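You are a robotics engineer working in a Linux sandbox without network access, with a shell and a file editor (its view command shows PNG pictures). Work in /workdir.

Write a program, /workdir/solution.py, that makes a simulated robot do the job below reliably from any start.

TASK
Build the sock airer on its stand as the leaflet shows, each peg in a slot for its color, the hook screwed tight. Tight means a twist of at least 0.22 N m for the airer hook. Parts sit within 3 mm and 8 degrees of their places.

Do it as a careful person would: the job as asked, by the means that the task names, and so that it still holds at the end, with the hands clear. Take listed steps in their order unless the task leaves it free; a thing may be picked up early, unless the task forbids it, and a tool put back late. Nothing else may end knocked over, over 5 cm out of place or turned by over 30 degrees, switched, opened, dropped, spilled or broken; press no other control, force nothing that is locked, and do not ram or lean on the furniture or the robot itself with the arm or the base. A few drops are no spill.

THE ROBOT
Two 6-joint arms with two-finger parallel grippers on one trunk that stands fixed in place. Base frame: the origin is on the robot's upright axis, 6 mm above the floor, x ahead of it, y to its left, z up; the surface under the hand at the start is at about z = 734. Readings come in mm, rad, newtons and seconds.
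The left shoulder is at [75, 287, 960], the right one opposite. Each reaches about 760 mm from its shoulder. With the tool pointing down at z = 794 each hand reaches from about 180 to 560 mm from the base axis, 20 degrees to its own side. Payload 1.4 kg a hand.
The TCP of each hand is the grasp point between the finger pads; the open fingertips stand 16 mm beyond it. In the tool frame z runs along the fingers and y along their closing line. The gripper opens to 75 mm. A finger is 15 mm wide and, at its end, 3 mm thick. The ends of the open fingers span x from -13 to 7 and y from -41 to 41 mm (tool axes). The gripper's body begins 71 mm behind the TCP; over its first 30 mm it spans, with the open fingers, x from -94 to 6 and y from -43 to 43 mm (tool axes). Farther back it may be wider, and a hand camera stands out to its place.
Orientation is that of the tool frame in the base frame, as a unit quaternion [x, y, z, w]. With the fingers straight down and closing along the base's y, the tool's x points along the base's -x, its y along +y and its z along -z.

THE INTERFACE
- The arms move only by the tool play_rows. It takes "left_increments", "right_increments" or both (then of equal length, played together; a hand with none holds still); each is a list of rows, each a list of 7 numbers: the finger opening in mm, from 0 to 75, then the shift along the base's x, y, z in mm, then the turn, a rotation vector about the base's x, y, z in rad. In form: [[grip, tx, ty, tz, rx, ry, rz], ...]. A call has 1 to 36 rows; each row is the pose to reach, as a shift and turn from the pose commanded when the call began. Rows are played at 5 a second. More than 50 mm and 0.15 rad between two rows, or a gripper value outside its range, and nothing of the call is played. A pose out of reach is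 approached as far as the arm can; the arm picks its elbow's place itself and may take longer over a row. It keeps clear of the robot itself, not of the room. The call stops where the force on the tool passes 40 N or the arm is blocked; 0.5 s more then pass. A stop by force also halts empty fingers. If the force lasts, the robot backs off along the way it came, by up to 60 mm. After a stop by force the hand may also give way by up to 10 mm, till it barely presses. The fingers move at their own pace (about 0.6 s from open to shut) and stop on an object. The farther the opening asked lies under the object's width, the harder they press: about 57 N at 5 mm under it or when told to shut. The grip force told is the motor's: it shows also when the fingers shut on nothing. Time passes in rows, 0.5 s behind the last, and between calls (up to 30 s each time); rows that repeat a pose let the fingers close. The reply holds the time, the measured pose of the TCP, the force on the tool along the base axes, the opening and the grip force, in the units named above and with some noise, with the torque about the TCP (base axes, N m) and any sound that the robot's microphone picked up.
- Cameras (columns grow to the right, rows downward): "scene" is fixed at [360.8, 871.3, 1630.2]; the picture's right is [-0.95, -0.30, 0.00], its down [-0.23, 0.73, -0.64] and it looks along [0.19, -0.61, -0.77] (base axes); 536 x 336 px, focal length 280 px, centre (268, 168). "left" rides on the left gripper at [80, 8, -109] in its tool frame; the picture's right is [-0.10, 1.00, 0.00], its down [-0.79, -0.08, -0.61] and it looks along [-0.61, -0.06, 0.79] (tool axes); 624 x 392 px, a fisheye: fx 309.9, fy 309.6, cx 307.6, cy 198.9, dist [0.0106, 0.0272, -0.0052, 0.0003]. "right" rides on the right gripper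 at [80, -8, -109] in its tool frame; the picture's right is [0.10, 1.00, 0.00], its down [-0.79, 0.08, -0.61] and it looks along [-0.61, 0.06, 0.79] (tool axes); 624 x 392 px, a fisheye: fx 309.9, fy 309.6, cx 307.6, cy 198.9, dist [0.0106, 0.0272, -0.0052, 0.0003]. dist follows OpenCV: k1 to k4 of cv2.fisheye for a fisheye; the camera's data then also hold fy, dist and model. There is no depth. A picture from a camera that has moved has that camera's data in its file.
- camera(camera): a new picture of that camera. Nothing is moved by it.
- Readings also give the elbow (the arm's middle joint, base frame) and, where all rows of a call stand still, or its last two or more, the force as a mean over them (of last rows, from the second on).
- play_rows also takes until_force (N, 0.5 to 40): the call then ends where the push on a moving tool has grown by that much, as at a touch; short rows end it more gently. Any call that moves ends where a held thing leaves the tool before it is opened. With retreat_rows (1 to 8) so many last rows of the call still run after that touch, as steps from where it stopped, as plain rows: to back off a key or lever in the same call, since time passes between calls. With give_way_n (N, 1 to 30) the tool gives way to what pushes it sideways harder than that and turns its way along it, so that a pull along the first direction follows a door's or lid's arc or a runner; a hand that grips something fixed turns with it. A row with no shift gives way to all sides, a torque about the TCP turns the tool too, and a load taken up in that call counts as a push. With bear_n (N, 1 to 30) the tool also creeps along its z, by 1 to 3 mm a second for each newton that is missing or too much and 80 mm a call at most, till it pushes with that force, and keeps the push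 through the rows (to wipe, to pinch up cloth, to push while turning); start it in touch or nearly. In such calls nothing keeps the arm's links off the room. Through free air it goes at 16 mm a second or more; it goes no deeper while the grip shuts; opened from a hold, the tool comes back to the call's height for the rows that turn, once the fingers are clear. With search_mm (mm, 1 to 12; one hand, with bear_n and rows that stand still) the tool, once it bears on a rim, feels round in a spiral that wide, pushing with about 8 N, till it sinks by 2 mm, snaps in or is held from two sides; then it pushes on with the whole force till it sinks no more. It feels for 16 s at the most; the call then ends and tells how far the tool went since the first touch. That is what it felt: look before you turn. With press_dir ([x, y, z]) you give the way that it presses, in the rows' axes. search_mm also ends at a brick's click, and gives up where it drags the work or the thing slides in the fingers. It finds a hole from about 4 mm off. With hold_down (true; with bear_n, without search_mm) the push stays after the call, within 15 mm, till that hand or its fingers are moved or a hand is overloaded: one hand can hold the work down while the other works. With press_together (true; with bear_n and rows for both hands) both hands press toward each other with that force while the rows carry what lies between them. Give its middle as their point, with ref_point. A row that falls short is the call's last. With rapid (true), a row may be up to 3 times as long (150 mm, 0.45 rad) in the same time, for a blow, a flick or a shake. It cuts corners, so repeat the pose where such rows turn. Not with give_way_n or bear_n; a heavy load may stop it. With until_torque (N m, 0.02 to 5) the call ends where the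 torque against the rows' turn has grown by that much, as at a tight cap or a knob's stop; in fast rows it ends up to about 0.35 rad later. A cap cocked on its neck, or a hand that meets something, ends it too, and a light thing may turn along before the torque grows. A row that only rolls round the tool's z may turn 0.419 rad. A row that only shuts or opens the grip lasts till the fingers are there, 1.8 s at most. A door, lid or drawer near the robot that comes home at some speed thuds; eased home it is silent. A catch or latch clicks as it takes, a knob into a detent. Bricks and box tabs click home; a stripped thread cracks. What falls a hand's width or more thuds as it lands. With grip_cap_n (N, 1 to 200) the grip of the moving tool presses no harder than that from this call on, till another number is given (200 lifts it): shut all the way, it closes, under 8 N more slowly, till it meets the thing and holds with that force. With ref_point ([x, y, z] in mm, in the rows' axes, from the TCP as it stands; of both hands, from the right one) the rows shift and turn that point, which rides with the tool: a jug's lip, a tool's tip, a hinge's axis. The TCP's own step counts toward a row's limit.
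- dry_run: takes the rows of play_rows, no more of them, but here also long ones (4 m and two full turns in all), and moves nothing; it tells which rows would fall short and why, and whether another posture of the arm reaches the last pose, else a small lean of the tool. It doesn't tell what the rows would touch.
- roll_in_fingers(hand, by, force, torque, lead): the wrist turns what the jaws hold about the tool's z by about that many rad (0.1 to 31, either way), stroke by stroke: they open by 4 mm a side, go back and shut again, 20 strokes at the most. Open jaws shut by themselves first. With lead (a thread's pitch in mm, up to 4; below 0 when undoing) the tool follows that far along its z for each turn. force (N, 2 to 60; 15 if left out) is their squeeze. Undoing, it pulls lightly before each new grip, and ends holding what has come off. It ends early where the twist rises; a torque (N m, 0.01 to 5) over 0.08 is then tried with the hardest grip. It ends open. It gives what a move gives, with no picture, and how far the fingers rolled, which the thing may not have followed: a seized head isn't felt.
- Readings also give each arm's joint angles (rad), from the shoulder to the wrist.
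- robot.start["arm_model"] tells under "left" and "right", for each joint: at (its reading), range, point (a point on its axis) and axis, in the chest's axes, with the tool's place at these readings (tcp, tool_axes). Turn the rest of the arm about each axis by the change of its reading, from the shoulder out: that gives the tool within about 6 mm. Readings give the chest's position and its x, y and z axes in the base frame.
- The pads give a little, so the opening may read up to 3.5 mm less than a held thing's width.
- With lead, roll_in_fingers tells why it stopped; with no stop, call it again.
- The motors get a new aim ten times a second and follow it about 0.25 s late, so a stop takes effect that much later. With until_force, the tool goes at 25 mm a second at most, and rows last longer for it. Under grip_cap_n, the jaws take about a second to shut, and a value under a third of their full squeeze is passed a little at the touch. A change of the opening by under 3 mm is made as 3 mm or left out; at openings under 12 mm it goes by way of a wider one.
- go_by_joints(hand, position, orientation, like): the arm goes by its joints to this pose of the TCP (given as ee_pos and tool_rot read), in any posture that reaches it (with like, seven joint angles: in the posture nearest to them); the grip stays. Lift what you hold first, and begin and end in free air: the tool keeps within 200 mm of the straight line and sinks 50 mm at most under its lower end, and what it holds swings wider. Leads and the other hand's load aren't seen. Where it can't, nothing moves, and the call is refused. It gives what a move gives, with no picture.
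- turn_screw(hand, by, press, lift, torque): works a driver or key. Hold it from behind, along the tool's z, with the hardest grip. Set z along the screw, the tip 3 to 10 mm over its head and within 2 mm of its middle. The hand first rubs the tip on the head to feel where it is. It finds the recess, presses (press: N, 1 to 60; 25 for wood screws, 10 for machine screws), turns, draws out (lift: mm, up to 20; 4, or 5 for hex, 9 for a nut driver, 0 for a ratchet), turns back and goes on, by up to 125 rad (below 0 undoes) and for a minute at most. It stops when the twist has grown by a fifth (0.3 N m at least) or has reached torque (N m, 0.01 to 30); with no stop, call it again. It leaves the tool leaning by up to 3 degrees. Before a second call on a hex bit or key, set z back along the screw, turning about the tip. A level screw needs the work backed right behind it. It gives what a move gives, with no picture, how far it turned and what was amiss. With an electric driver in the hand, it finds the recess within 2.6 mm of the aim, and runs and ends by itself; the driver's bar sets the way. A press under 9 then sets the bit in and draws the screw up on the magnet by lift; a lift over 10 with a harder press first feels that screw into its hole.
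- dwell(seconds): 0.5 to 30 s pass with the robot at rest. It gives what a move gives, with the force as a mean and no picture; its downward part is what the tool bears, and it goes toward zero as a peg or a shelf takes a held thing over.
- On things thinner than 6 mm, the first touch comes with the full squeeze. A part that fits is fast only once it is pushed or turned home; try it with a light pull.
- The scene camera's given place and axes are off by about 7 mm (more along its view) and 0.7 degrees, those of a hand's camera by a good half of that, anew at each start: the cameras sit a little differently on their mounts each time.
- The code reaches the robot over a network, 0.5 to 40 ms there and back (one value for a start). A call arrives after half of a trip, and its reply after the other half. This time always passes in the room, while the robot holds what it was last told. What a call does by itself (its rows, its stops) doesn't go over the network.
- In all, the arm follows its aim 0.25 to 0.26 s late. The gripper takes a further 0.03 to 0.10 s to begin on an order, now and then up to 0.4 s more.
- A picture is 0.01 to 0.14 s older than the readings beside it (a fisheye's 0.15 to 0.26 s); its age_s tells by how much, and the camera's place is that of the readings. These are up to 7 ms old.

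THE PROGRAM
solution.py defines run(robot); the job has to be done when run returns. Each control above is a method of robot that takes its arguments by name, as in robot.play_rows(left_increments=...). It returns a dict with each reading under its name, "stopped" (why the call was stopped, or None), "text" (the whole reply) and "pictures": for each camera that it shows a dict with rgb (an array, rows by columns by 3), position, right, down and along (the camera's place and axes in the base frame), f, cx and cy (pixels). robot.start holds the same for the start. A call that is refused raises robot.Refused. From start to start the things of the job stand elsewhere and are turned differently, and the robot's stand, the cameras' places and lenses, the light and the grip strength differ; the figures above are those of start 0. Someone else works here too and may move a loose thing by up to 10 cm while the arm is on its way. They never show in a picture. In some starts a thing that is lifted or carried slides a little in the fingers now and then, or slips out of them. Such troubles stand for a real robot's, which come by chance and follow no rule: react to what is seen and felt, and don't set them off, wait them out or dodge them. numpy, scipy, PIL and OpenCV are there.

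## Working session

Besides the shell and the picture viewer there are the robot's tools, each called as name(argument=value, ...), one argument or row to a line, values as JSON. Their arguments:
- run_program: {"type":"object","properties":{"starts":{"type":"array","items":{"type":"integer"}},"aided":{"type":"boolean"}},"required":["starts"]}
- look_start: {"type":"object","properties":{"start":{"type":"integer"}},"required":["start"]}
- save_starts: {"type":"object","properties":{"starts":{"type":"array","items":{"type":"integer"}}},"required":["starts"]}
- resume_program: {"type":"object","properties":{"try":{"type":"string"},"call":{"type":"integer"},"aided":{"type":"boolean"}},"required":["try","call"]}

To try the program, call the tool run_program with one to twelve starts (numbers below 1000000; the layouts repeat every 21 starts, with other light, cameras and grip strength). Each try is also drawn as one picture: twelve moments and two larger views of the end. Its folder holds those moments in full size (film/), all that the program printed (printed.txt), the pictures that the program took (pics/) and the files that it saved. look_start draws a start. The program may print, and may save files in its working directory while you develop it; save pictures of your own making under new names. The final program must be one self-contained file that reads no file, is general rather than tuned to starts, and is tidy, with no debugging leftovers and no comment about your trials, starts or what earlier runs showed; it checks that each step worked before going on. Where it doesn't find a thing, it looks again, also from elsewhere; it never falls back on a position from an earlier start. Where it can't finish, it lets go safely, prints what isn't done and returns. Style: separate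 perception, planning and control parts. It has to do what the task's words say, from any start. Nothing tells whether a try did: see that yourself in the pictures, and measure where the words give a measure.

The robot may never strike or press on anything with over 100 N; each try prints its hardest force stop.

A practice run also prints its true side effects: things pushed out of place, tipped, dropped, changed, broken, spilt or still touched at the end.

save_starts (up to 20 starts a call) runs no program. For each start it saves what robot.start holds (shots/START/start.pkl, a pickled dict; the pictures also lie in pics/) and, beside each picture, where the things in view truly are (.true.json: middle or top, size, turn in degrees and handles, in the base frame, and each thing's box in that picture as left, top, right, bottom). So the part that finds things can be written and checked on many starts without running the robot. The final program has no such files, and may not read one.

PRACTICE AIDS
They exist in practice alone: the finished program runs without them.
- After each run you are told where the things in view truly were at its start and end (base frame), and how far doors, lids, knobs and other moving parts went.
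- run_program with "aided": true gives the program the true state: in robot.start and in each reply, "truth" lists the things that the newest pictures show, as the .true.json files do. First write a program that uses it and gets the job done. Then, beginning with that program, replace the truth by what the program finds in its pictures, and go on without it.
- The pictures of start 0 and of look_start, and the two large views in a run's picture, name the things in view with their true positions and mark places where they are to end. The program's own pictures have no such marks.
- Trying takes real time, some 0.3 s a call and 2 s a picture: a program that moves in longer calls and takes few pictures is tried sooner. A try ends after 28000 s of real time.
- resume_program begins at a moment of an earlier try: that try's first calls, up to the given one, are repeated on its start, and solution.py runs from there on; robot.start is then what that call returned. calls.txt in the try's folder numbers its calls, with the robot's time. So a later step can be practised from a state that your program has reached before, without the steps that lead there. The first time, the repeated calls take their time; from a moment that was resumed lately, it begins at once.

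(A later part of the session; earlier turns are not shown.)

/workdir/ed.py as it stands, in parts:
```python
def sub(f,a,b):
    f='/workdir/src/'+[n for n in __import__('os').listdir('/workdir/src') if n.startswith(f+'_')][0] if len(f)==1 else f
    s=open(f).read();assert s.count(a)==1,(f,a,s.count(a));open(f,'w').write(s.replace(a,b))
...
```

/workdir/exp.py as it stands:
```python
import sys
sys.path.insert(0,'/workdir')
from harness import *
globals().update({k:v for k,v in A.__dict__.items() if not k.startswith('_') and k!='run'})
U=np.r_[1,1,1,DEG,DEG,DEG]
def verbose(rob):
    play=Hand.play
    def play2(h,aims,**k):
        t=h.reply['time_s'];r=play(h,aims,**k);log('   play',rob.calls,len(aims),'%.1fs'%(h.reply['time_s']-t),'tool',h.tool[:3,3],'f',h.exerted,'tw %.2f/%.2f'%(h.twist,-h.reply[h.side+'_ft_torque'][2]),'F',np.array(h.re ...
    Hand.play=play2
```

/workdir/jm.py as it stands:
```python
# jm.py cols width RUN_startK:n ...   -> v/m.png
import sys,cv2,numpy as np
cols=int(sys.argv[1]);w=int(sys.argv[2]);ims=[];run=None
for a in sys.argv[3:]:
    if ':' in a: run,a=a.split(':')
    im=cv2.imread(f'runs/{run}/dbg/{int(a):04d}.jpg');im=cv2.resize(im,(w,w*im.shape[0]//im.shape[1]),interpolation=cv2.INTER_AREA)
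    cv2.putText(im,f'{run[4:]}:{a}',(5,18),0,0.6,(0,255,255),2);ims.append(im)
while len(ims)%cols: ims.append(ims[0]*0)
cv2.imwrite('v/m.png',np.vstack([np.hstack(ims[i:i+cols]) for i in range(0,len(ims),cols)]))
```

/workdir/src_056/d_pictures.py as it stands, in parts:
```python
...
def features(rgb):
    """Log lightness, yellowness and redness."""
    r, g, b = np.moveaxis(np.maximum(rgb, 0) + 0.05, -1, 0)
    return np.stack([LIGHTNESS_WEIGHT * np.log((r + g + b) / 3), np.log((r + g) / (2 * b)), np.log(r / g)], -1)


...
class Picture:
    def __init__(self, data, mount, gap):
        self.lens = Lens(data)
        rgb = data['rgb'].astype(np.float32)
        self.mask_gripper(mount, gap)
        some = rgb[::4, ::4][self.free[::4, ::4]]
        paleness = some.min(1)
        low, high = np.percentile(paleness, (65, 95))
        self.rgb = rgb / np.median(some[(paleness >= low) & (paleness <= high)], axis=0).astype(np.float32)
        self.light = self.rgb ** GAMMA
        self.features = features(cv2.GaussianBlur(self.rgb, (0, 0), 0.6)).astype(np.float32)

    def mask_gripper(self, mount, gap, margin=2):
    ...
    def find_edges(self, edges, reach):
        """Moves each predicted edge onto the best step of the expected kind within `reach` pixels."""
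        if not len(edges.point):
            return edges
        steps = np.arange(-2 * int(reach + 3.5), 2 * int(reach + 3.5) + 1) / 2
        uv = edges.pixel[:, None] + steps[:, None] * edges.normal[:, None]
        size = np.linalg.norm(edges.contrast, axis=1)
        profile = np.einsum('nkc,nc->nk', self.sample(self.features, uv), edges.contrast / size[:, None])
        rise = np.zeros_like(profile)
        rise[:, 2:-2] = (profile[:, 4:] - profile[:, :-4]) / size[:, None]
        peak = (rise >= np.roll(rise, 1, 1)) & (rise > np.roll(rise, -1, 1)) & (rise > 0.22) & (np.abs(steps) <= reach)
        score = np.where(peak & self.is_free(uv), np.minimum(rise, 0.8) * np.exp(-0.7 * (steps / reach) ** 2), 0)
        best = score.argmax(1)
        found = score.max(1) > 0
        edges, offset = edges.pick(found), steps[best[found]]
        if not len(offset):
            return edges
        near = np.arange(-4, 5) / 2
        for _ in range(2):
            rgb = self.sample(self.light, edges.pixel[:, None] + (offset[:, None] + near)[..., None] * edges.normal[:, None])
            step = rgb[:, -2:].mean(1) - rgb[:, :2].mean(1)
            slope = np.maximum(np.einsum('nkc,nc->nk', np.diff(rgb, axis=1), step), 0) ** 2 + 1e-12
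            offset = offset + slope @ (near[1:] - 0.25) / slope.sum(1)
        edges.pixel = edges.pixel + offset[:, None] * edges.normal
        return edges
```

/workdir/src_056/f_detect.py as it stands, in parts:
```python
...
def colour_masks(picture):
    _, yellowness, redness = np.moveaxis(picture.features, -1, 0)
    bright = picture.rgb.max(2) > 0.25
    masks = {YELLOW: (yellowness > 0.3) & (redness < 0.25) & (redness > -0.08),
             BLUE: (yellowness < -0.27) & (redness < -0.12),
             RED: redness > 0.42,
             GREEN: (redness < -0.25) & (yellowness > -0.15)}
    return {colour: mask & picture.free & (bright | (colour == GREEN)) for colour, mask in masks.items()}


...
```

```bash
cd /workdir && cat src/k_scout.py
```

```text
# =============================================================================
# The scout: moves the cameras about and keeps the model of the world up to date.
# =============================================================================

TABLE_GUESS = 734.0
UNSEEN_HEIGHT = 115.0
WORK_RADIUS = 800.0
SURE_CAPS = 12  # fewer of the rack's caps may match its pattern in a wrong way
ON_TABLE = sigmas(4, 4, 0.15, 0.2, 0.05, 1.5)
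ROLLED_ABOUT = sigmas(2, 2, 2, 3, 5, 8)
IN_SLOT = sigmas(0.6, 0.6, 0.15, 0.8, 0.8, 1.5)
SEATED = sigmas(0.5, 0.5, 1.0, 1.0, 1.0, 1.5)
ON_STUD = sigmas(0.2, 0.2, 0.8, 0.4, 0.4, 0.5)
PROUD = sigmas(2, 1.5, 3, 4, 6, 4)
ANYHOW = sigmas(5, 5, 5, 12, 6, 6)
RINGS_OF_VIEWS = (({'left': (-45, -15, 15, 45, 75, 105), 'right': (35, 5, -25, -55)}, 330, 1040, 10),
                  ({'left': (90, 65, 40, 15, -10, -35), 'right': (25, 0, -25, -50)}, 500, 1010, 28))


class Scout:
    def __init__(self, robot):
        self.robot = robot
        self.world = world = World(robot.start, TABLE_GUESS)
        self.hands = {world.arms[side]: Hand(robot, world, side) for side in HANDS}
        self.rack, self.stand = world.declare('rack', RACK), world.declare('stand', STAND)
        self.spine, self.cover, self.hook = (world.declare(*what) for what in (('spine', SPINE), ('cover strip', COVER), ('hook', HOOK)))
        self.bars = [world.declare('cross bar', BAR) for _ in range(3)]
        self.pegs = [world.declare('peg', PEGS[colour]) for _, colour in RACK_SLOTS]
        self.strips = [self.cover, self.spine, *self.bars]
        self.parked, self.mishaps = set(), []
        self.top = self.table_top = None
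        self.hook_is_threaded = self.hook_is_tight = False
        self.blank = world.save()

    # ----- what is where

    def knows(self, body):
        return body in self.world.bodies

    def slots(self):
        """Every slot that can take a peg now: its parent, its pose there, and the colour that belongs in it."""
        slots = [(self.rack, pose(slot), None) for slot, _ in RACK_SLOTS]
        for side in (-1, 1) if self.hook.parent is self.spine else ():
            slots += [(bar, pose((side * x, 0, BAR_HEIGHT)), colour) for bar in self.bars for x, colour in ((INNER_SLOT, YELLOW), (OUTER_SLOT, BLUE))]
            slots.append((self.spine, pose((side * END_SLOT, 0, SPINE_HEIGHT)), RED))
        return slots

    def peg_in(self, parent, slot):
        return next((peg for peg in filter(self.knows, self.pegs) if peg.parent is parent and norm((peg.local - slot)[:2, 3]) < 22), None)

    def slot_of(self, peg):
        return min((slot for parent, slot, _ in self.slots() if parent is peg.parent), key=lambda slot: norm((peg.local - slot)[:2, 3]))

    def pride(self, peg):
        """How far a peg stands proud of its slot."""
        return (peg.local - self.slot_of(peg))[2, 3]

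    def bench(self):
        """The stand's pose, turned so that its y points away from the robot."""
        t = self.world.pose_of(self.stand)
        return t if t[:2, 1] @ t[:2, 3] > 0 else t @ flat_pose((0, 0, 0), math.pi)

    # ----- getting about

    def easel(self):
        """A box for the leaflet, which leans back behind the stand and behind whatever lies there."""
        bench, foot = self.bench(), 175.0
        for shape, t, scale in (self.world.solid(body) for body in self.world.bodies if body.parent is None):
            points = apply(inv(bench) @ t, shape_balls(shape, scale)[:, :3])
            foot = max(foot, points[np.abs(points[:, 0]) < 330, 1].max(initial=0) + 25)
        return bench @ pose((0, foot, 0), rot(-X * 25 * DEG)) @ pose((0, 100, 200)), np.array([300.0, 100.0, 200.0])

    def space(self, without=(), extra=()):
        world = self.world
        solids = [world.solid(body) for body in world.bodies if body not in without and not isinstance(body.root.parent, Arm)]
        if not self.knows(self.stand):
            return Space(world.table + UNSEEN_HEIGHT, solids)
        return Space(world.table, [*solids, *extra], (TRUNK, self.easel()), self.mishaps)

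    def balls(self, hand, as_it_is=False):
        """Balls for a hand and its load, with the fingers as they are told to be."""
        balls = gripper_balls(hand.gap if hand.held or as_it_is else hand.grip, hand.arm.sign)
        if hand.held:
            balls = np.r_[balls, carried(shape_balls(hand.held.shape, self.world.scale), hand.held.local)]
        return balls

    def go(self, hand, q):
        self.make_room_for(hand)
        self.travel(hand, q)

    def travel(self, hand, q):
        way = find_way(hand.arm, hand.q, q, self.space(), self.balls(hand), self.balls(hand, as_it_is=True))
        if not way:
            raise Trouble('there is no free way')
        hand.travel(way)

    def park(self, hand):
        if hand not in self.parked:
            self.travel(hand, posture_at(hand.arm, 65 * DEG, 270, 1030, 8 * DEG))
            self.parked.add(hand)

    def make_room_for(self, hand):
        for other in self.hands.values():
            if other is not hand:
                self.park(other)
        self.parked.discard(hand)

    def look(self, hand):
        view = hand.look()
        self.world.arrive(view)
        return view

    def observe(self, hand, *bodies, without=None):
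        """Fits the model to a new picture; tells whether these bodies show as they should."""
        world, view = self.world, self.look(hand)
        before = best = world.save()
        best_share, supports = 0.35, {}
        for reaches in ((7, 3.5, 2), (16, 9, 4, 2), (36, 24, 14, 7, 3.5, 2)):
            view.support = {}
            if reaches[0] > 20:
                world.doubt(view.arm)
            world.fit(view, [body for body in world.bodies if body not in (hand.held, without)], reaches)
            share = Support.pooled(view.support.values()).share
            share += 0.1 * (all(view.support.get(body, Support()).good for body in bodies) - 1)
            if share > best_share + 0.05:
                best, best_share, supports = world.save(), share, view.support
            world.restore(before)
            if best_share > 0.72 and all(supports.get(body, Support()).good for body in bodies):
                break
        world.restore(best)
        view.support, hand.view = supports, view
        return all(supports.get(body, Support()).good for body in bodies)

    def look_from(self, hand, q):
        self.go(hand, q)
        return self.look(hand)

    def look_at(self, hand, point, distance, roll=None):
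        space, balls = self.space(), self.balls(hand)
        for q in viewpoints(hand.arm, hand.lens, point, distance, roll):
            if space.clearance(hand.arm.true_tool(q), balls) > 30:
                return self.look_from(hand, q)
        return None

    def look_around(self, point, count, distance=220):
        """Views of a point from places that lie well apart."""
        world, space, options, views = self.world, self.space(), [], []
        solids = [world.solid(body) for body in world.bodies]
        for hand in self.hands.values():
            postures = viewpoints(hand.arm, hand.lens, point, distance)
            for q in postures[::1 + len(postures) // 200]:
                tool = hand.arm.true_tool(q)
                away = apply(tool, hand.arm.mount()[:3, 3]) - point
                if space.clearance(tool, self.balls(hand)) > 35 and tool[2, 3] > world.table + UNSEEN_HEIGHT:
                    hidden = (cast(solids, point + away, unit(ring(20, 0, 5) - away))[0] < norm(away) - 30).mean()
                    options.append((norm(away) / distance + 2 * hidden, hand, q, unit(away)))
        chosen = []
        for _ in range(min(count, len(options))):
            chosen.append(min(options, key=lambda one: one[0] + 5 * sum(max(0, 0.75 - norm(one[3] - other[3])) for other in chosen)))
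        for _, hand, q, _ in sorted(chosen, key=lambda one: one[1] in self.parked):
            hand.grip = hand.grip if hand.held else FULL_GAP
            self.go(hand, q)
            self.observe(hand)
            views.append(hand.view)
        return views

    # ----- the first look round

    def sight_rack(self, view):
        """Fits the model to the pattern of caps if enough of it shows. Returns the rack's rough place if any of it does."""
        world = self.world
        found = view and find_rack(view.picture, world.camera(view), world.table)
        if not found:
            return None
        place, caps, pixels = found
        if len(caps) >= SURE_CAPS:
            if not self.knows(self.rack):
                world.attach(self.rack, None, place, sigmas(40, 40, 0.15, 0.05, 0.05, 10))
                for peg, (slot, _) in zip(self.pegs, RACK_SLOTS):
                    world.attach(peg, self.rack, pose(slot), IN_SLOT)
            world.fit_points(view, self.rack, caps, pixels, 2.0)
            world.fit(view)
        return apply(world.placed(None, place), Z * RACK_SIZE[2])

    def seek_rack(self, views):
        more = (self.look_from(hand, posture_at(hand.arm, azimuth * DEG, 320, 1030, 15 * DEG))
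                for azimuth in (-15, -45, 15, 45) for hand in self.hands.values())
        for view in itertools.chain(views, more):
            hint = self.sight_rack(view)
            if hint is not None and not self.knows(self.rack):
                self.sight_rack(self.look_at(self.hands[view.arm], hint, 330))
            if self.knows(self.rack):
                return
        raise Trouble('the peg rack is not in sight')

    def calibrate(self):
        """Learns each arm's errors from its own fingers and from the rack, seen in several postures."""
        world, hands = self.world, list(self.hands.values())[::-1]
        world.restore(self.blank)
        views = [self.look(hand) for hand in hands]
        for view in views:
            world.fit_fingers(view)
        self.seek_rack(views)
        for hand in hands:
            for roll, distance in ((0, 330), (-80, 250), (-35, 360), (35, 240), (80, 310)):
                view = self.look_at(hand, apply(world.pose_of(self.rack), Z * RACK_SIZE[2]), distance, roll * DEG)
                if view:
                    self.sight_rack(view)
                    views.append(view)
        return views

    def sweep(self, azimuths, radius, height, pitch):
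        views = []
        for hand in self.hands.values():
            for azimuth in azimuths[hand.side]:
                views.append(self.look_from(hand, posture_at(hand.arm, azimuth * DEG, radius, height, pitch * DEG)))
                self.world.fit(views[-1])
        return views

    def survey(self):
        world, loose = self.world, [*self.strips, self.hook]
        views = self.calibrate()
        for ring_of_views in RINGS_OF_VIEWS:
            views += self.sweep(*ring_of_views)
            self.search([self.stand], views)
            if self.knows(self.stand):
                self.search(loose, views)
                world.start_over()
                for view in views[:2]:
                    world.fit_fingers(view)
                for view in views:
                    world.arrive(view)
                    world.fit(view)
                self.search(loose, views)
                if all(map(self.knows, loose)):
                    break
        if not self.knows(self.stand):
            raise Trouble('the stand is not in sight')
        world.anchor(self.stand)
        if self.knows(self.hook):
            self.look_again(self.hook)
        self.map_table(views, loose)
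        for hand in self.hands.values():
            self.polish(hand)

    def polish(self, hand):
        """Looks at the stand from the postures in which the arm's model is least sure."""
        world, arm = self.world, hand.arm
        options = viewpoints(arm, hand.lens, apply(world.pose_of(self.stand), Z * POST_TOP / 2), 170, least_elbow=0.45)
        options = options[np.linspace(0, len(options) - 1, min(len(options), 150)).astype(int)]
        options = options[self.space().clearance(arm.true_tool(options), self.balls(hand)) > 45]
        for _ in range(min(len(options), 3)):
            note('unsure', max(world.uncertainty(arm, q) for q in options))
            self.go(hand, max(options, key=lambda q: world.uncertainty(arm, q)))
            self.observe(hand)

    def map_table(self, views, loose):
        """Finds the part of the table that things can be put on: it looks bare and lies about the kit."""
        world, bench = self.world, self.bench()
        self.top = TopView([Sight.of(world, view, margin=2) for view in views], world.table + 5)
        for body in filter(self.knows, loose):
            self.top.cover_up(*world.solid(body))
        kit = np.vstack([apply(t, shape_balls(shape, scale)[:, :3]) for shape, t, scale in map(world.solid, world.bodies)])
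        kit = apply(inv(bench), kit)
        about = self.top.region(apply(bench, corners(kit.min(0) - (200, 60, 0), np.maximum(kit.max(0) + (200, 15, 0), 130))))
        _, patches = cv2.connectedComponents((about & (cv2.blur(self.top.maps[None], (3, 3)) > 0.45)).astype(np.uint8))
        self.table_top = patches == np.bincount(patches[patches > 0]).argmax()

    # ----- finding what has no place

    def edge_count(self, view, body):
        world = self.world
        return len(view.picture.predict_edges(world.camera(view), world.solid(body), [world.solid(other) for other in world.bodies]).point)

    def best_views(self, body, views, count=3):
        def worth(view):
            away = (self.world.camera(view) - self.world.pose_of(body))[:3, 3]
            return self.edge_count(view, body) * away[2] / norm(away) ** 2

        return sorted(views, key=worth)[::-1][:count]

    def try_place(self, body, parent, local, sigma, views):
        """Puts a body at a supposed place and tells how well the pictures bear that out."""
        world = self.world
        world.attach(body, parent, local, sigma)
        supports = []
        for view in self.best_views(body, views):
            world.arrive(view)
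            world.fit(view, [body])
            supports.append(view.support.pop(body, Support()))
        return Support.pooled(supports)

    def adopt_best(self, body, candidates, views, least=-np.inf, enough=np.inf):
        """Of (score, parent, pose, sigma) candidates, keeps the best that the pictures bear out."""
        world = self.world
        before = best = world.save()
        best_score = least
        for score, *place in candidates:
            support = self.try_place(body, *place, views)
            if support.good and score + support.share > best_score:
                best_score, best = score + support.share, world.save()
            world.restore(before)
            if best_score >= enough:
                break
        world.restore(best)
        return best is not before

    def find_in_slot(self, peg, parent, slot, views):
        """Looks whether a peg is in a slot, and if it is right down or stands proud."""
        world = self.world
        solids = [world.solid(body) for body in world.bodies]
        places = [slot @ pose(r=rot(Y * lean * DEG)) @ pose(Z * height) for height in (0, *range(6, 55, 5))
                  for lean in (0, -12, 12)[:1 + 2 * (height > 20)]]
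        placed = [world.placed(parent, place) for place in places]
        scores = sum((Sight.of(world, view, world.bodies).coverage(solids, peg.shape, placed, world.scale) for view in views), np.zeros(len(places)))
        return self.adopt_best(peg, [(scores[k] / scores.max() - 0.1 * (k > 0), parent, places[k], PROUD if k else SEATED)
                                     for k in np.argsort(-scores)[:4] if scores[k] > max(0.7 * scores.max(), 20)], views)

    def find_on_stud(self, views, doubt=180):
        """Looks whether the hook is on the stud, how far down, and which way its loop faces, which is known to within so many degrees."""
        world, hook = self.world, self.hook
        height = np.clip(hook.local[2, 3], HOOK_SEAT[2, 3], STUD_TOP)
        yaws = yaw_of(hook.local) + np.array(sorted(range(-doubt, doubt + 1, 2), key=abs)) * DEG
        placed = [world.placed(self.spine, flat_pose(Z * height, yaw)) for yaw in yaws]
        yaw = yaws[np.argmax(sum(Sight.of(world, view, world.bodies).wire_contrast(placed, world.scale) for view in views))]
        note('   loop %.0f' % ((yaw - yaws[0]) / DEG), doubt, 'z %.1f' % hook.local[2, 3])
        heights = [height, *np.linspace(HOOK_SEAT[2, 3], STUD_TOP, 5)]
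        return self.adopt_best(hook, [(0, self.spine, flat_pose(Z * z, yaw), ON_STUD) for z in heights], views, enough=0.75)

    def find_on_table(self, sights, views):
        world = self.world
        for spot, witnesses in spots_of(sights, world.table + 14, GREEN, (15, 40)):
            if norm(spot - self.bench()[:3, 3]) < WORK_RADIUS:
                found = hook_poses(spot, witnesses, world.table, world.scale)
                if self.adopt_best(self.hook, ((score, None, place, ROLLED_ABOUT) for score, place in found), views):
                    return

    def search(self, bodies, views):
        world, top = self.world, None
        bodies = [body for body in bodies if not self.knows(body)]
        sights = [Sight.of(world, view) for view in views] if bodies else []
        for body in bodies:
            if body is self.hook:
                if not (self.cover.parent and self.find_on_stud(views)):
                    self.find_on_table(sights, views)
            elif body in self.pegs:
                for parent, slot, _ in self.slots():
                    if norm(world.placed(parent, slot)[:2, 3] - body.last_place[:2]) < 22 and not self.peg_in(parent, slot):
                        self.find_in_slot(body, parent, slot, views)
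            else:
                top = top or TopView(sights, world.table + 8)
                places = top.matches(body.shape.material[0], *(world.scale * (body.shape.high - body.shape.low)[:2]))
                if self.adopt_best(body, ((0, None, place, ON_TABLE) for place in places), views, enough=0):
                    top.cover_up(*world.solid(body))

    def look_again(self, body):
        """Makes a part on the table out anew, from near by. Tells whether it lies as was thought."""
        thought = self.world.pose_of(body)
        views = self.look_around(thought[:3, 3], 3, 260)
        self.world.lose(body)
        self.search([body], views)
        note('again', self.knows(body) and difference(self.world.pose_of(body), thought) / np.r_[1, 1, 1, DEG, DEG, DEG])
        return self.knows(body) and norm(apply(self.world.pose_of(body) - thought, Z * body.shape.high[2])) < 8

    def placing(self, body, t):
        """The parent, pose and sigma for a body that has been made out at this pose."""
        world = self.world
        if body.shape in (BAR, COVER) and t[2, 2] < 0:
            t = t @ pose(Z * body.shape.high[2] * world.scale, rot(X * math.pi))
        if body is self.hook and self.hook_is_threaded:
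            local = world.local_to(self.spine, t)
            if norm((local - HOOK_SEAT)[:3, 3]) < KNOB_RADIUS:
                return self.spine, flat_pose(Z * local[2, 3], yaw_of(local)), ON_STUD
        for parent, slot, _ in self.slots() if body in self.pegs and t[2, 2] > UPRIGHT else ():
            mouth = apply(inv(t), world.placed(parent, slot)[:3, 3])
            if norm(mouth[:2]) < 7 and -PEG_REACH < mouth[2] < 6:
                return parent, world.local_to(parent, t), PROUD
        return None, world.local_to(None, t), ANYHOW

    def track_down(self, body, views):
        """Takes a closer look at each trace of a body that may lie anyhow and on anything."""
        world, area = self.world, self.top.region(self.top.xy[self.table_top])
        for trace in Traces(world, views, body.shape, self.top, area).clouds()[:3]:
            near = self.look_around(trace.mean(0), 4, 200 + 100 * (body in self.strips))
            traces = Traces(world, near, body.shape, self.top, area)
            cloud = next((cloud for cloud in traces.clouds() if np.linalg.norm(cloud - trace.mean(0), axis=1).min() < 60), trace)
            if body is self.hook:
                spot = cloud.mean(0)
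                floor, witnesses = max(world.table, spot[2] - KNOB_RADIUS), [(Sight.of(world, view, world.bodies), spot) for view in near]
                found = [(score, shifted(t, Z * floor)) for score, t in hook_poses(spot, witnesses, floor, world.scale)]
            else:
                found = traces.poses(cloud)
            note('trace', len(trace), trace.mean(0), len(cloud), [('%.2f' % score, t[:3, 3], t[2, :3]) for score, t in found])
            if self.adopt_best(body, [(score, *self.placing(body, t)) for score, t in found], near):
                return

    def find(self, body):
        """Looks for a body that has no place: first where it was last, then all over the table."""
        views, rings = [], list(RINGS_OF_VIEWS)
        while not self.knows(body):
            if not views and body.last_place is not None:
                views = self.look_around(np.r_[body.last_place[:2], self.world.table + 30], 4, 280)
            elif rings:
                views += self.sweep(*rings.pop(0))
            else:
                raise Stuck(f'the {body.name} is not to be found')
            views = views or self.sweep(*rings.pop(0))
            self.search([body], views)
            if not self.knows(body):
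                self.track_down(body, views)
```

```bash
cd /workdir && cat src/j_control.py && cat ed.py && cat l2.sh lg.sh
```

```text
# =============================================================================
# Control: one hand's moves, on soft joints with friction.
# =============================================================================

MOST_ROWS = 36
VERTICAL_STIFFNESS = 0.33  # N per mm
HOME_PUSH, HARDEST_PUSH, SURE_TIP_PUSH, HARDEST_TIP_PUSH = 12.0, 20.0, 8.0, 11.0
MOST_LEAN, ROCKING = 4 * DEG, 3.5 * DEG


class Trouble(Exception):
    """A step that didn't work out and can be tried again."""


class Stuck(Exception):
    """A step that can't be done."""


class OutOfTime(Exception):
    """The job has met with too much trouble to go on."""


class Hand:
    def __init__(self, robot, world, side):
        self.robot, self.world, self.side, self.arm = robot, world, side, world.arms[side]
        self.reply, self.grip = robot.start, FULL_GAP
        self.view = self.held = self.held_width = self.planned = self.first_hold = self.taken_from = None
        self.aim, self.aim_is_sure = self.arm.joints_from(robot.start), True
        world.postures[self.arm] = Posture(self.aim, np.zeros(6), robot.start[side + '_finger_gap'])
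        data = robot.start['pictures'][side]
        axes = Rotation.from_matrix(np.array([data['right'], data['down'], data['along']]).T).as_matrix()
        self.arm.camera_mount = inv(self.arm.fk(self.aim)) @ pose(data['position'], axes)
        self.lens = Lens(data)

    @property
    def q(self):
        return self.world.postures[self.arm].q

    @property
    def gap(self):
        return self.world.postures[self.arm].gap

    @property
    def tool(self):
        return self.world.tool(self.arm)

    @property
    def hold(self):
        """The tool's pose in the held part's frame. A peg may lean about its tip, so that the tool keeps the attitude planned for it."""
        tool, tip = inv(self.held.local), -Z * PEG_REACH * self.world.scale
        lean = rotvec(self.planned[:3, :3] @ tool[:3, :3].T) * (self.held.shape in PEGS.values())
        return pose(tip, rot(unit(lean) * min(norm(lean), MOST_LEAN))) @ pose(-tip) @ tool

    @property
    def grasp(self):
        return self.hold, 0.0, self.held_width

    def look(self):
        data = self.robot.camera(camera=self.side)['pictures'][self.side]
        return View(self.arm, self.world.postures[self.arm], Picture(data, self.arm.mount(), self.gap))

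    def read(self, reply, commanded=()):
        """Takes in the reply to a move through these postures."""
        before, q = self.world.postures[self.arm], self.arm.joints_from(reply)
        last_way = before.last_way
        for step in (np.diff(commanded, axis=0) if np.abs(q - before.q).max() > 0.05 and len(commanded) > 1 else [q - before.q]):
            last_way = np.clip(last_way + step / 0.0015, -1, 1)
        self.reply, self.world.postures[self.arm] = reply, Posture(q, last_way, reply[self.side + '_finger_gap'])
        if reply['stopped'] or 'out of reach' in reply['text']:
            self.aim, self.aim_is_sure = q - self.arm.lead_for(q, reply[self.side + '_ft_force']), False
        if self.held and self.gap < self.held_width - 4.5:
            body, self.held = self.held, None
            self.world.lose(body)
            raise Trouble(f'the {body.name} slipped out of the fingers')

    def play(self, aims, **options):
        """Plays rows that command these postures. Only a stop that was asked for may cut them short."""
        for first in range(0, len(aims), MOST_ROWS):
            part, here = aims[first:first + MOST_ROWS], self.arm.fk(self.aim)
            rows = [[float(self.grip), *difference(t, here).tolist()] for t in self.arm.fk(part)]
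            reply = self.robot.play_rows(**{self.side + '_increments': rows}, **options)
            self.aim = part[-1]
            self.read(reply, part)
            if reply['stopped'] and 'until_torque' in options:
                return
            if reply['stopped']:
                raise Trouble(reply['stopped'])

    def realign(self):
        """After a stop or a shortfall the robot's command is known only roughly; this sets it anew, in free air."""
        if not self.aim_is_sure or norm(self.exerted) > 8:
            q, t = self.q, self.arm.fk(self.q)
            with contextlib.suppress(self.robot.Refused):
                reply = self.robot.go_by_joints(hand=self.side, position=t[:3, 3].tolist(), like=list(self.reply[self.side + '_joint angles']),
                                                orientation=Rotation.from_matrix(t[:3, :3]).as_quat().tolist())
                note('realigned', (self.arm.joints_from(reply) - q) / DEG)
                self.aim, self.aim_is_sure = q, True
                self.read(reply)

    def travel(self, waypoints):
        self.realign()
        path = joint_line(self.arm, [self.aim, *waypoints[1:]])
        self.play(np.r_[path[:-1], np.linspace(path[-2] if len(path) > 1 else self.aim, path[-1], 6)[[3, 5]]])
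        self.realign()
        if norm((self.arm.fk(self.q) - self.arm.fk(path[-1]))[:3, 3]) > 30:
            raise Trouble(f'the {self.side} arm fell short')

    def set_grip(self, gap, **options):
        self.grip = float(np.clip(gap, 0, FULL_GAP))
        self.play(np.array([self.aim] * 3), **options)

    @property
    def exerted(self):
        """The force that best explains by how much the command leads, friction included."""
        leads = self.arm.jacobian(self.q)[:3] / STIFFNESS / FRICTION_LEAD
        return np.linalg.lstsq(leads.T, (self.aim - self.q) / FRICTION_LEAD, rcond=None)[0]

    @property
    def push(self):
        return -self.exerted[2]

    @property
    def twist(self):
        """How hard a clockwise turn about the upright is resisted."""
        return self.reply[self.side + '_ft_torque'][2]

    def line_to(self, tool, step):
        d = difference(tool, self.tool)
        rows = max(1, math.ceil(max(norm(d[:3]) / step, norm(d[3:]) / 0.08)))
        return [nudged(self.tool, d * (k + 1) / rows) for k in range(rows)]

    def glide(self, tools, push=0.0, twist=0.0, pulls=0.0, **options):
        """Moves through these true poses, pushing down so hard and allowing for the joints' friction."""
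        q = self.arm.readings_for(np.array([self.tool, *tools]))
        q += self.q - q[0]
        leads = [self.arm.lead_for(one, force, twist) for one, force in zip(q[1:], np.broadcast_to(pulls - push * Z, (len(tools), 3)))]
        self.play_smoothly(q[1:] + leads + FRICTION_LEAD * np.tanh(np.diff(q, axis=0) / 0.004), **options)

    def play_smoothly(self, aims, **options):
        aims = np.clip(self.arm.bent(aims), self.arm.low, self.arm.high)
        self.play(joint_line(self.arm, [self.aim, *aims], 14, 0.12), **options)

    def move_to(self, tool, push=0.0, step=10.0):
        self.glide(self.line_to(tool, step), push)

    def press(self, push):
        """Pushes straight down where the tool is, and no longer to any side."""
        self.glide([self.tool], push)

    def nudge(self, d, step=10.0):
        """Shifts and turns the command, which goes on leading as it does."""
        q = self.arm.readings_for(np.array([self.tool, *self.line_to(nudged(self.tool, d), step)]))
        self.play_smoothly(self.aim + q[1:] - q[0])

    def settle(self, tool, tolerance=0.5, tries=7):
        """Works the tool up to a pose against the joints' friction. Tells whether it got there."""
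        for attempt in range(tries + 1):
            d = difference(tool, self.tool)
            if max(norm(d[:2]), abs(d[2]) / 2.5, 100 * norm(d[3:])) < tolerance * (1 + attempt / 10):
                return True
            if attempt == tries or (attempt and norm(self.exerted) > 6):
                break
            self.nudge(d * (1 if norm(d[:3]) > 5 else 0.6))
        return norm(d[:3]) < 2.5

    def lower(self, tool, tip, guided, push, enough=0.0):
        """Goes down toward a pose until it stops, and returns the height left.

        Until pins or a slot take over at the height `guided`, it steers the point `tip` of the tool frame.
        """
        patience = 0.6
        for _ in range(45):
            d = difference(tool @ pose(tip), self.tool @ pose(tip))
            height = -d[2]
            if height < enough and guided:
                break
            if self.push > 3.0 or height < 0:
                before = self.tool[2, 3]
                self.nudge(np.r_[0, 0, min(0, (self.push - push) / VERTICAL_STIFFNESS), 0, 0, 0])
                if before - self.tool[2, 3] < 2 or height < 1.5:
                    break
            elif height > guided - 3:
                waiting = 0 < height - guided < 4 and guided and norm(d[:2]) + 50 * abs(d[5]) > patience
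                patience += 0.07 * waiting
                down = 0.3 if waiting else np.clip((height - guided) / 2, 2.5, 8)
                self.nudge(difference(nudged(self.tool @ pose(tip), np.r_[0.6 * d[:2], -down, 0.5 * d[3:]]) @ pose(-tip), self.tool))
            else:
                self.nudge(np.r_[0, 0, -min(height + 4, 14), 0, 0, 0], 5)
        return self.tool[2, 3] - tool[2, 3]

    def rub(self, tool, push, widest):
        """Circles about a pose under a light push until the tool sinks or has strayed that far."""
        self.press(push)
        height, turn = self.tool[2, 3] - tool[2, 3], np.arange(1, 9) / 8
        for lap in range(1, 9):
            circle = (lap + turn) * np.exp(2j * math.pi * turn)
            self.glide(shifted(tool, np.c_[circle.real, circle.imag, np.full(8, height)]), push)
            if self.tool[2, 3] - tool[2, 3] < height - 2.5 or norm((self.tool - tool)[:2, 3]) > widest:
                break

    def rock(self, push):
        """Sways the tool round and round under a push, which frees a peg that has jammed askew."""
        ways, pivot = np.r_[ring(1, 0, 6), ring(1, 0, 6), ring(0.5, 0, 4), np.zeros((2, 3))], self.tool[:3, 3] - 25 * Z
        self.glide([pose(pivot, rot(ROCKING * np.cross(Z, way))) @ shifted(self.tool, -pivot) for way in ways], push, pulls=2.5 * ways)

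    def push_home(self, tool, loose, no_farther=False):
        """Pushes down to a pose against a snug fit, and on until it sinks no more. Above the height `loose` nothing should resist."""
        def height():
            return self.tool[2, 3] - tool[2, 3]

        before, push, lowest = np.inf, HOME_PUSH, 3 if no_farther else -20
        for _ in range(20):
            if height() < max(lowest, -8) or self.push > 10 or self.push > 7 and (height() > loose or before - height() < 5):
                break
            before = height()
            self.move_to(shifted(tool, Z * (before - 9)), max(self.push, 1.0), 3.5)
        before = np.inf
        for _ in range(10):
            if not lowest < height() < loose:
                break
            self.rock(push)
            note('rocked %.0f N' % push, 'to %.1f' % height())
            if before - height() < 0.8:
                if height() < 0 or push >= HARDEST_PUSH:
                    break
                push += 4
            before = height()

    def bear_down(self, tool):
        """Presses something down to a pose with the fingertips. As they may slide off, they press no harder than they must."""
        push, height = 3.5, self.tool[2, 3] - tool[2, 3]
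        while height > -16 and push < np.interp(height, (-6, 0), (SURE_TIP_PUSH, HARDEST_TIP_PUSH)):
            aim = shifted(tool, Z * (height - 3))
            wiggle = shifted(aim, np.r_[ring(2, 0, 8), [0 * Z]]) if push > 6 and height > 2 else ()
            self.glide([*self.line_to(aim, 2.0), *wiggle], push)
            height, before = self.tool[2, 3] - tool[2, 3], height
            push += before - height < 3
        note('bore %.1f N to %.1f' % (push, height))
        self.press(0.0)

    def is_caught(self):
        """Tells whether the tool stays put when it pulls lightly to either side."""
        start, q = self.tool, self.q
        for pull in (2, 3, 4, -2, -3, -4):
            self.play_smoothly(np.array([q + self.arm.lead_for(q, pull * start[:3, 1] - 1.5 * Z)]))
            if abs((self.tool - start)[:3, 3] @ start[:3, 1]) > 5:
                return False
        self.play_smoothly(np.array([q + self.arm.lead_for(q, -1.5 * Z)]))
        return True

    def rise(self, height):
        self.move_to(shifted(self.tool, Z * height), -1.0 if self.held else 0.0)
def sub(f,a,b):
    f='/workdir/src/'+[n for n in __import__('os').listdir('/workdir/src') if n.startswith(f+'_')][0] if len(f)==1 else f
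    s=open(f).read();assert s.count(a)==1,(f,a,s.count(a));open(f,'w').write(s.replace(a,b))
def cut(f,a,b,new):
    f='/workdir/src/'+[n for n in __import__('os').listdir('/workdir/src') if n.startswith(f+'_')][0] if len(f)==1 else f
    s=open(f).read();assert s.count(a)==1,(f,a,s.count(a));i=s.index(a);j=s.index(b,i) if b else len(s);open(f,'w').write(s[:i]+new+s[j:])
#!/bin/bash
# notes only, plus BAD looks
/workdir/lg.sh $1 ${2:-0} ${3:-99999} ${4:-150} | grep -v "^ play\|^ truth\|^ grip True [0-3]\.\|^ gave\|^ loop" | awk '$1!="look" || $4=="BAD"'
#!/bin/bash
# lg.sh run from to
f=$(ls -d /workdir/runs/$1*|head -1)/log.txt
awk -v a=${2:-0} -v b=${3:-99999} '{ if ($1=="play"||$1=="look"||$1=="call") n=$2; if (n>=a && n<=b) print }' $f | sed 's/  */ /g; s/\[ /[/g; s/array//g; s/ \]/]/g' | cut -c1-${4:-190}
```

```bash
cd /workdir && cp -r src src_057 && python3 - <<'E'
from ed import *
sub('d','''        self.rgb = rgb / np.median(some[(paleness >= low) & (paleness <= high)], axis=0).astype(np.float32)
        self.light = self.rgb ** GAMMA
        self.features = features(cv2.GaussianBlur(self.rgb, (0, 0), 0.6)).astype(np.float32)
''','''        rgb /= np.median(some[(paleness >= low) & (paleness <= high)], axis=0)
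        self.bright = rgb.max(2) > 0.25
        self.light = np.minimum(8000 * rgb ** GAMMA, 65535).astype(np.uint16)
        self.features = features(cv2.GaussianBlur(rgb, (0, 0), 0.6)).astype(np.float32)
''')
sub('d','''(offset[:, None] + near)[..., None] * edges.normal[:, None])
''','''(offset[:, None] + near)[..., None] * edges.normal[:, None]) / 8000
''')
sub('f','''    bright = picture.rgb.max(2) > 0.25
''','')
sub('f','(bright | (colour == GREEN))','(picture.bright | (colour == GREEN))')
E
cat sol_full.py; cat dev.py | head -120; ls runs | tail -14
```

```text
import sys
sys.path.insert(0,'/workdir')
from exp import *
import traceback
def run(robot):
    J,rob=begin(robot,Builder);verbose(rob);A.print=lambda *a:(log('PRINT',rob.calls,*a),print(rob.calls,*a))
    B=A.Builder;A.Builder=lambda r:(setattr(A,"Builder",B),J)[1]
    try: A.run(rob)
    except Exception: log(traceback.format_exc());raise
    finally: checkpoint(J,rob,'end')
import glob,pickle,time,sys
def build(parts='abcdefghijklm'):
    return '\n\n'.join(open(f).read().rstrip()+'\n' for f in sorted(glob.glob('/workdir/src/*.py')) if f.split('/')[-1][0] in parts)
056_start1008
056_start1021
057_start1009
057_start1010
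057_start1012
057_start1013
057_start1014
057_start1015
057_start1016
057_start1017
057_start1018
057_start1019
057_start1020
057_start1022
```

```bash
cd /workdir && ./lg.sh 057_start1022 170 218 200 | grep -v "^ truth" | head -90
```

```text
 play 170 30 26.5s tool [177.1 550. 1029.] f [-0.2 0.1 -0.1] tw -0.05/0.05 F [-0.8 0. -0.6] gap 75.0 
 play 172 40 43.1s tool [710.8 -99.8 788.5] f [2. 0.8 -1.8] tw 0.04/-0.04 F [0. -0.7 0.9] gap 0.0 
 look 173 r 0.91 hook:66/0.79/38/0.79 d1.0
 play 174 1 2.2s tool [709.7 -98.6 780.2] f [1.7 0.8 -1.4] tw 0.00/-0.00 F [0. 0.3 -0.4] gap 0.0 
 play 175 1 1.0s tool [708.8 -98.3 771.5] f [1.2 0.6 -1.2] tw -0.01/0.01 F [4.2 0.3 -0.2] gap 0.0 
 play 176 1 1.1s tool [708.1 -98. 764.8] f [0.8 0.4 -0.9] tw 0.00/-0.00 F [-1.1 -0.4 0.3] gap 0.0 
 play 177 1 1.0s tool [707.5 -98. 760.1] f [0.7 0.4 -0.6] tw 0.03/-0.03 F [-6.3 -2.4 1.8] gap 0.0 
 play 178 1 1.0s tool [708.8 -97.6 759.4] f [1.5 0.7 -1.6] tw 0.03/-0.03 F [-1.5 -0.8 0.8] gap 0.0 
 play 179 7 2.2s tool [715.9 -109. 758.1] f [2.8 -1.5 -3.4] tw 0.01/-0.01 F [-5. 1.3 3.5] gap 0.0 
 play 180 5 1.8s tool [720.1 -122.2 777.4] f [-0.8 -0.6 1.1] tw 0.00/-0.00 F [-1.9 -0.6 -0.5] gap 0.0 
 play 181 10 4.0s tool [654.6 -211.5 870.3] f [-1.2 -0.5 1.2] tw 0.04/-0.04 F [3.6 0.9 0.] gap 75.0 
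 look 182 r 0.71 hook:60/0.27/32/0.34 d1.0
 play 183 32 9.7s tool [618.8 -136.8 868.1] f [0.8 0.2 -1.3] tw 0.00/-0.00 F [2.5 0.7 1.6] gap 75.0 
 look 184 r 0.78 hook:50/0.40/26/0.50 d0.7
 play 185 12 5.1s tool [590.3 -240.4 871.] f [-0.4 -0.4 0.2] tw -0.05/0.05 F [-0.6 0.2 0.3] gap 75.0 
 look 186 r 0.73 hook:62/0.24/34/0.26 d0.8
again [25.5 7.4 0.6 1.9 2.4 39.4]
route hook inf []
push [738.6 -145.5 745.6] [-35. 0.6 0.] False right
 play 187 22 17.6s tool [176.8 -546.8 1029.6] f [-0.5 0. 1.2] tw -0.07/0.07 F [1.8 -1.1 1.] gap 75.0 
 play 189 40 9.9s tool [746.2 -153.3 801.4] f [2.3 0.7 -1.6] tw 0.01/-0.01 F [1.1 0.1 1.3] gap 0.0 
 look 190 r 0.94 hook:51/0.78/27/0.67 d1.0
 play 191 1 1.7s tool [745.8 -152.7 793.4] f [1.8 0.5 -1.5] tw -0.03/0.03 F [3.7 0.6 0.3] gap 0.0 
 play 192 1 1.1s tool [744.5 -153. 783.2] f [1. 0.4 -0.9] tw -0.01/0.01 F [-0.8 -0.7 0.7] gap 0.0 
 play 193 1 1.1s tool [744.5 -152.1 777.3] f [0.7 0.3 -0.7] tw -0.03/0.03 F [-5.2 -0.1 1.] gap 0.0 
 play 194 1 1.2s tool [744.8 -152.1 772.8] f [0.5 0.4 -0.4] tw -0.01/0.01 F [-7.5 -1. 2.] gap 0.0 
 play 195 1 1.0s tool [745. -152. 773.4] f [1.6 0.6 -1.2] tw -0.01/0.01 F [-0.6 0.3 -0.3] gap 0.0 
 play 196 1 1.0s tool [746.1 -151.9 772.7] f [1.7 0.7 -1.2] tw 0.01/-0.01 F [0.4 0. 1.2] gap 0.0 
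 play 197 1 1.1s tool [746.3 -151.8 771.9] f [1.9 0.7 -1.4] tw -0.03/0.03 F [0. -0.7 1.2] gap 0.0 
 play 198 1 1.0s tool [746.3 -151.8 772.] f [1.9 0.7 -1.4] tw 0.00/-0.00 F [-0.4 0.1 0.7] gap 0.0 
 play 199 8 2.5s tool [693.3 -152.7 773.8] f [-2.7 -0.5 1.7] tw 0.03/-0.03 F [3.1 -0.2 0.2] gap 0.0 
 play 200 4 2.0s tool [698.4 -151.5 789.3] f [-3.2 -1. 2.1] tw 0.23/-0.23 F [0.2 -0.4 -4.5] gap 0.0 
 call 201 play_rows stopped in row 5 (right hand): the force on the tool passed its limit at 56 N (the readings are from after the stop); the commanded pose is now the measured one stopped in row 5 (r
PRINT 201 Trying again: stopped in row 5 (right hand): the force on the tool passed its limit at 56 N (the readings are from after the stop); the commanded pose is now the measured one
 play 202 3 1.5s tool [684.9 -140.8 789.8] f [-9.8 -3.4 8.8] tw 0.52/-0.52 F [15.2 2.6 -19.] gap 74.5 
route hook inf []
push [691.5 -98.8 745.6] [17.5 -30.3 0.] True right
realigned [-0. 0.4 0.1 -1.2 -0.1 -0.]
 call 204 play_rows stopped in row 4 (right hand): the force on the tool passed its limit at 52 N (the readings are from after the stop); the commanded pose is now the measured one stopped in row 4 (r
PRINT 204 Trying again: stopped in row 4 (right hand): the force on the tool passed its limit at 52 N (the readings are from after the stop); the commanded pose is now the measured one
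 play 205 4 1.7s tool [684.9 -140.9 788.2] f [-7.5 -2.9 6.4] tw 0.24/-0.24 F [11. 2.8 -14.4] gap 74.6 
route cross bar 1.8 [('left', '24', 'w29', ([34.2, 0. , 18.6]), ([574.9, 184.8, 836.4]), 0.0)]
route cross bar 1.8 [('left', '24', 'w29', ([-34.2, 0. , 18.6]), ([574.9, 184.8, 836.4]), 0.0)]
route cross bar 2.3 [('left', '48', 'w29', ([54.9, 0. , 16.8]), ([574.6, 82.6, 836.4]), 0.0)]
route cover strip 7.3 [('right', '48', 'w29', ([39.9, 0. , 16.8]), ([518.4, 82.8, 848.8]), 6.0)]
route hook inf []
push [691.5 -98.8 745.6] [17.5 -30.3 0.] True right
realigned [0. 0.3 0.1 -0.5 -0.3 -0.1]
 call 207 play_rows stopped in row 4 (right hand): the force on the tool passed its limit at 50 N (the readings are from after the stop); the commanded pose is now the measured one stopped in row 4 (r
PRINT 207 Trying again: stopped in row 4 (right hand): the force on the tool passed its limit at 50 N (the readings are from after the stop); the commanded pose is now the measured one
 play 208 3 1.5s tool [683. -138.1 784.1] f [-5.8 -2.8 5.8] tw 0.04/-0.04 F [9.2 2.9 -12.7] gap 74.5 
route hook inf []
push [691.5 -98.8 745.6] [17.5 -30.3 0.] True right
realigned [-0. 0.3 0.1 -0.5 -0. 0.]
 call 210 play_rows stopped in row 4 (right hand): the force on the tool passed its limit at 51 N (the readings are from after the stop); the commanded pose is now the measured one stopped in row 4 (r
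PRINT 210 Trying again: stopped in row 4 (right hand): the force on the tool passed its limit at 51 N (the readings are from after the stop); the commanded pose is now the measured one
 play 211 3 1.5s tool [682.4 -139.6 781.4] f [-3.9 -1.8 5.1] tw 0.08/-0.08 F [6.4 2.5 -12.2] gap 74.6 
route hook inf []
push [691.5 -98.8 745.6] [17.5 -30.3 0.] True right
realigned [-0.1 0.2 0.1 -1. -0. 0.]
 call 213 play_rows stopped in row 4 (right hand): the force on the tool passed its limit at 52 N (the readings are from after the stop); the commanded pose is now the measured one stopped in row 4 (r
PRINT 213 Trying again: stopped in row 4 (right hand): the force on the tool passed its limit at 52 N (the readings are from after the stop); the commanded pose is now the measured one
 play 214 3 1.5s tool [682.2 -138. 783.6] f [-4.7 -2.6 5.5] tw 0.11/-0.11 F [7.4 3. -14.2] gap 74.6 
route hook inf []
push [691.5 -98.8 745.6] [17.5 -30.3 0.] True right
realigned [-0. 0.4 -0.3 -0.8 -0. -0.1]
 call 216 play_rows stopped in row 5 (right hand): the force on the tool passed its limit at 51 N (the readings are from after the stop); the commanded pose is now the measured one stopped in row 5 (r
PRINT 216 Trying again: stopped in row 5 (right hand): the force on the tool passed its limit at 51 N (the readings are from after the stop); the commanded pose is now the measured one
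 play 217 4 1.7s tool [683.2 -134.8 823.3] f [3. 1. -0.3] tw 0.00/-0.00 F [3.4 0.5 -0.4] gap 75.0 
route hook inf []
push [691.5 -98.8 745.6] [17.5 -30.3 0.] True right
realigned [-0. 0.1 -0. 0.1 0. -0.]
```

```bash
cd /workdir && python3 jm.py 3 1560 057_start1022:173 184 186 190 >/dev/null; ls runs/057_start1022 runs/057_start1022/film | head -30; ./lg.sh 057_start1022 218 232 200 | grep -v "^ truth" | head -30
```

```text
runs/057_start1022:
calls.txt
ck_end.pkl
dbg
film
film.png
log.txt
pics
printed.txt
solution.py

runs/057_start1022/film:
00_0s.png
01_54s.png
02_136s.png
03_350s.png
04_623s.png
05_984s.png
06_1356s.png
07_1670s.png
08_2058s.png
09_2815s.png
10_3465s.png
11_4112s.png
 play 219 36 8.1s tool [177.1 -544.3 1031.] f [-0.3 -0.2 0.7] tw 0.03/-0.03 F [-0.1 -1.1 1.2] gap 75.0 
 play 221 41 10.0s tool [681.1 -94.7 787.3] f [1.7 -0.1 -1.3] tw -0.01/0.01 F [-6.3 -3.3 1.4] gap 0.0 
 look 222 r BAD 0.00 
 play 223 1 2.1s tool [682.1 -97.1 780.] f [1.2 -0.1 -1.7] tw -0.04/0.04 F [-1.7 -0.3 -0.3] gap 0.0 
 play 224 1 1.1s tool [684.1 -96.5 777.] f [1. -0.2 -1.9] tw 0.04/-0.04 F [-7. -3. 2.1] gap 0.0 
 play 225 1 1.1s tool [686.5 -97.3 776.6] f [0.8 -0.1 -2.1] tw -0.01/0.01 F [2.8 1. 0.1] gap 0.0 
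 play 226 1 1.0s tool [687.3 -97. 774.2] f [0.2 -0.1 -2.4] tw -0.01/0.01 F [-1.2 -0.7 2.8] gap 0.0 
 play 227 1 1.0s tool [688.2 -96.6 773.8] f [-0.8 -0.3 -3.] tw 0.03/-0.03 F [1.5 0.3 3.2] gap 0.0 
 play 228 1 1.1s tool [687.1 -97.4 773.4] f [-0.4 -0.2 -3.4] tw -0.02/0.02 F [-1.8 -1.2 3.4] gap 0.0 
 play 229 1 1.0s tool [687.2 -97.4 773.5] f [-0.4 -0.2 -3.4] tw -0.06/0.06 F [-1.7 0. 3.2] gap 0.0 
 play 230 6 2.0s tool [700.1 -123.8 774.3] f [-0.2 -0.6 -2.4] tw -0.04/0.04 F [3.6 1.4 2.] gap 0.0 
 play 231 5 1.9s tool [692.6 -123.7 793.9] f [-1.3 -0. 0.8] tw -0.01/0.01 F [-4.8 -2.4 0.1] gap 0.0 
 play 232 12 4.3s tool [636.6 -211.7 879.4] f [-0.6 0.1 0.8] tw -0.05/0.05 F [2.3 -0.6 0.1] gap 74.5 
```

View /workdir/v/m.png

```text
read_image /workdir/v/m.png failed: ret.returncode=1, ret.stderr=b'convert: the picture is 4680x1960 pixels; each side may be at most 4096\n'
```

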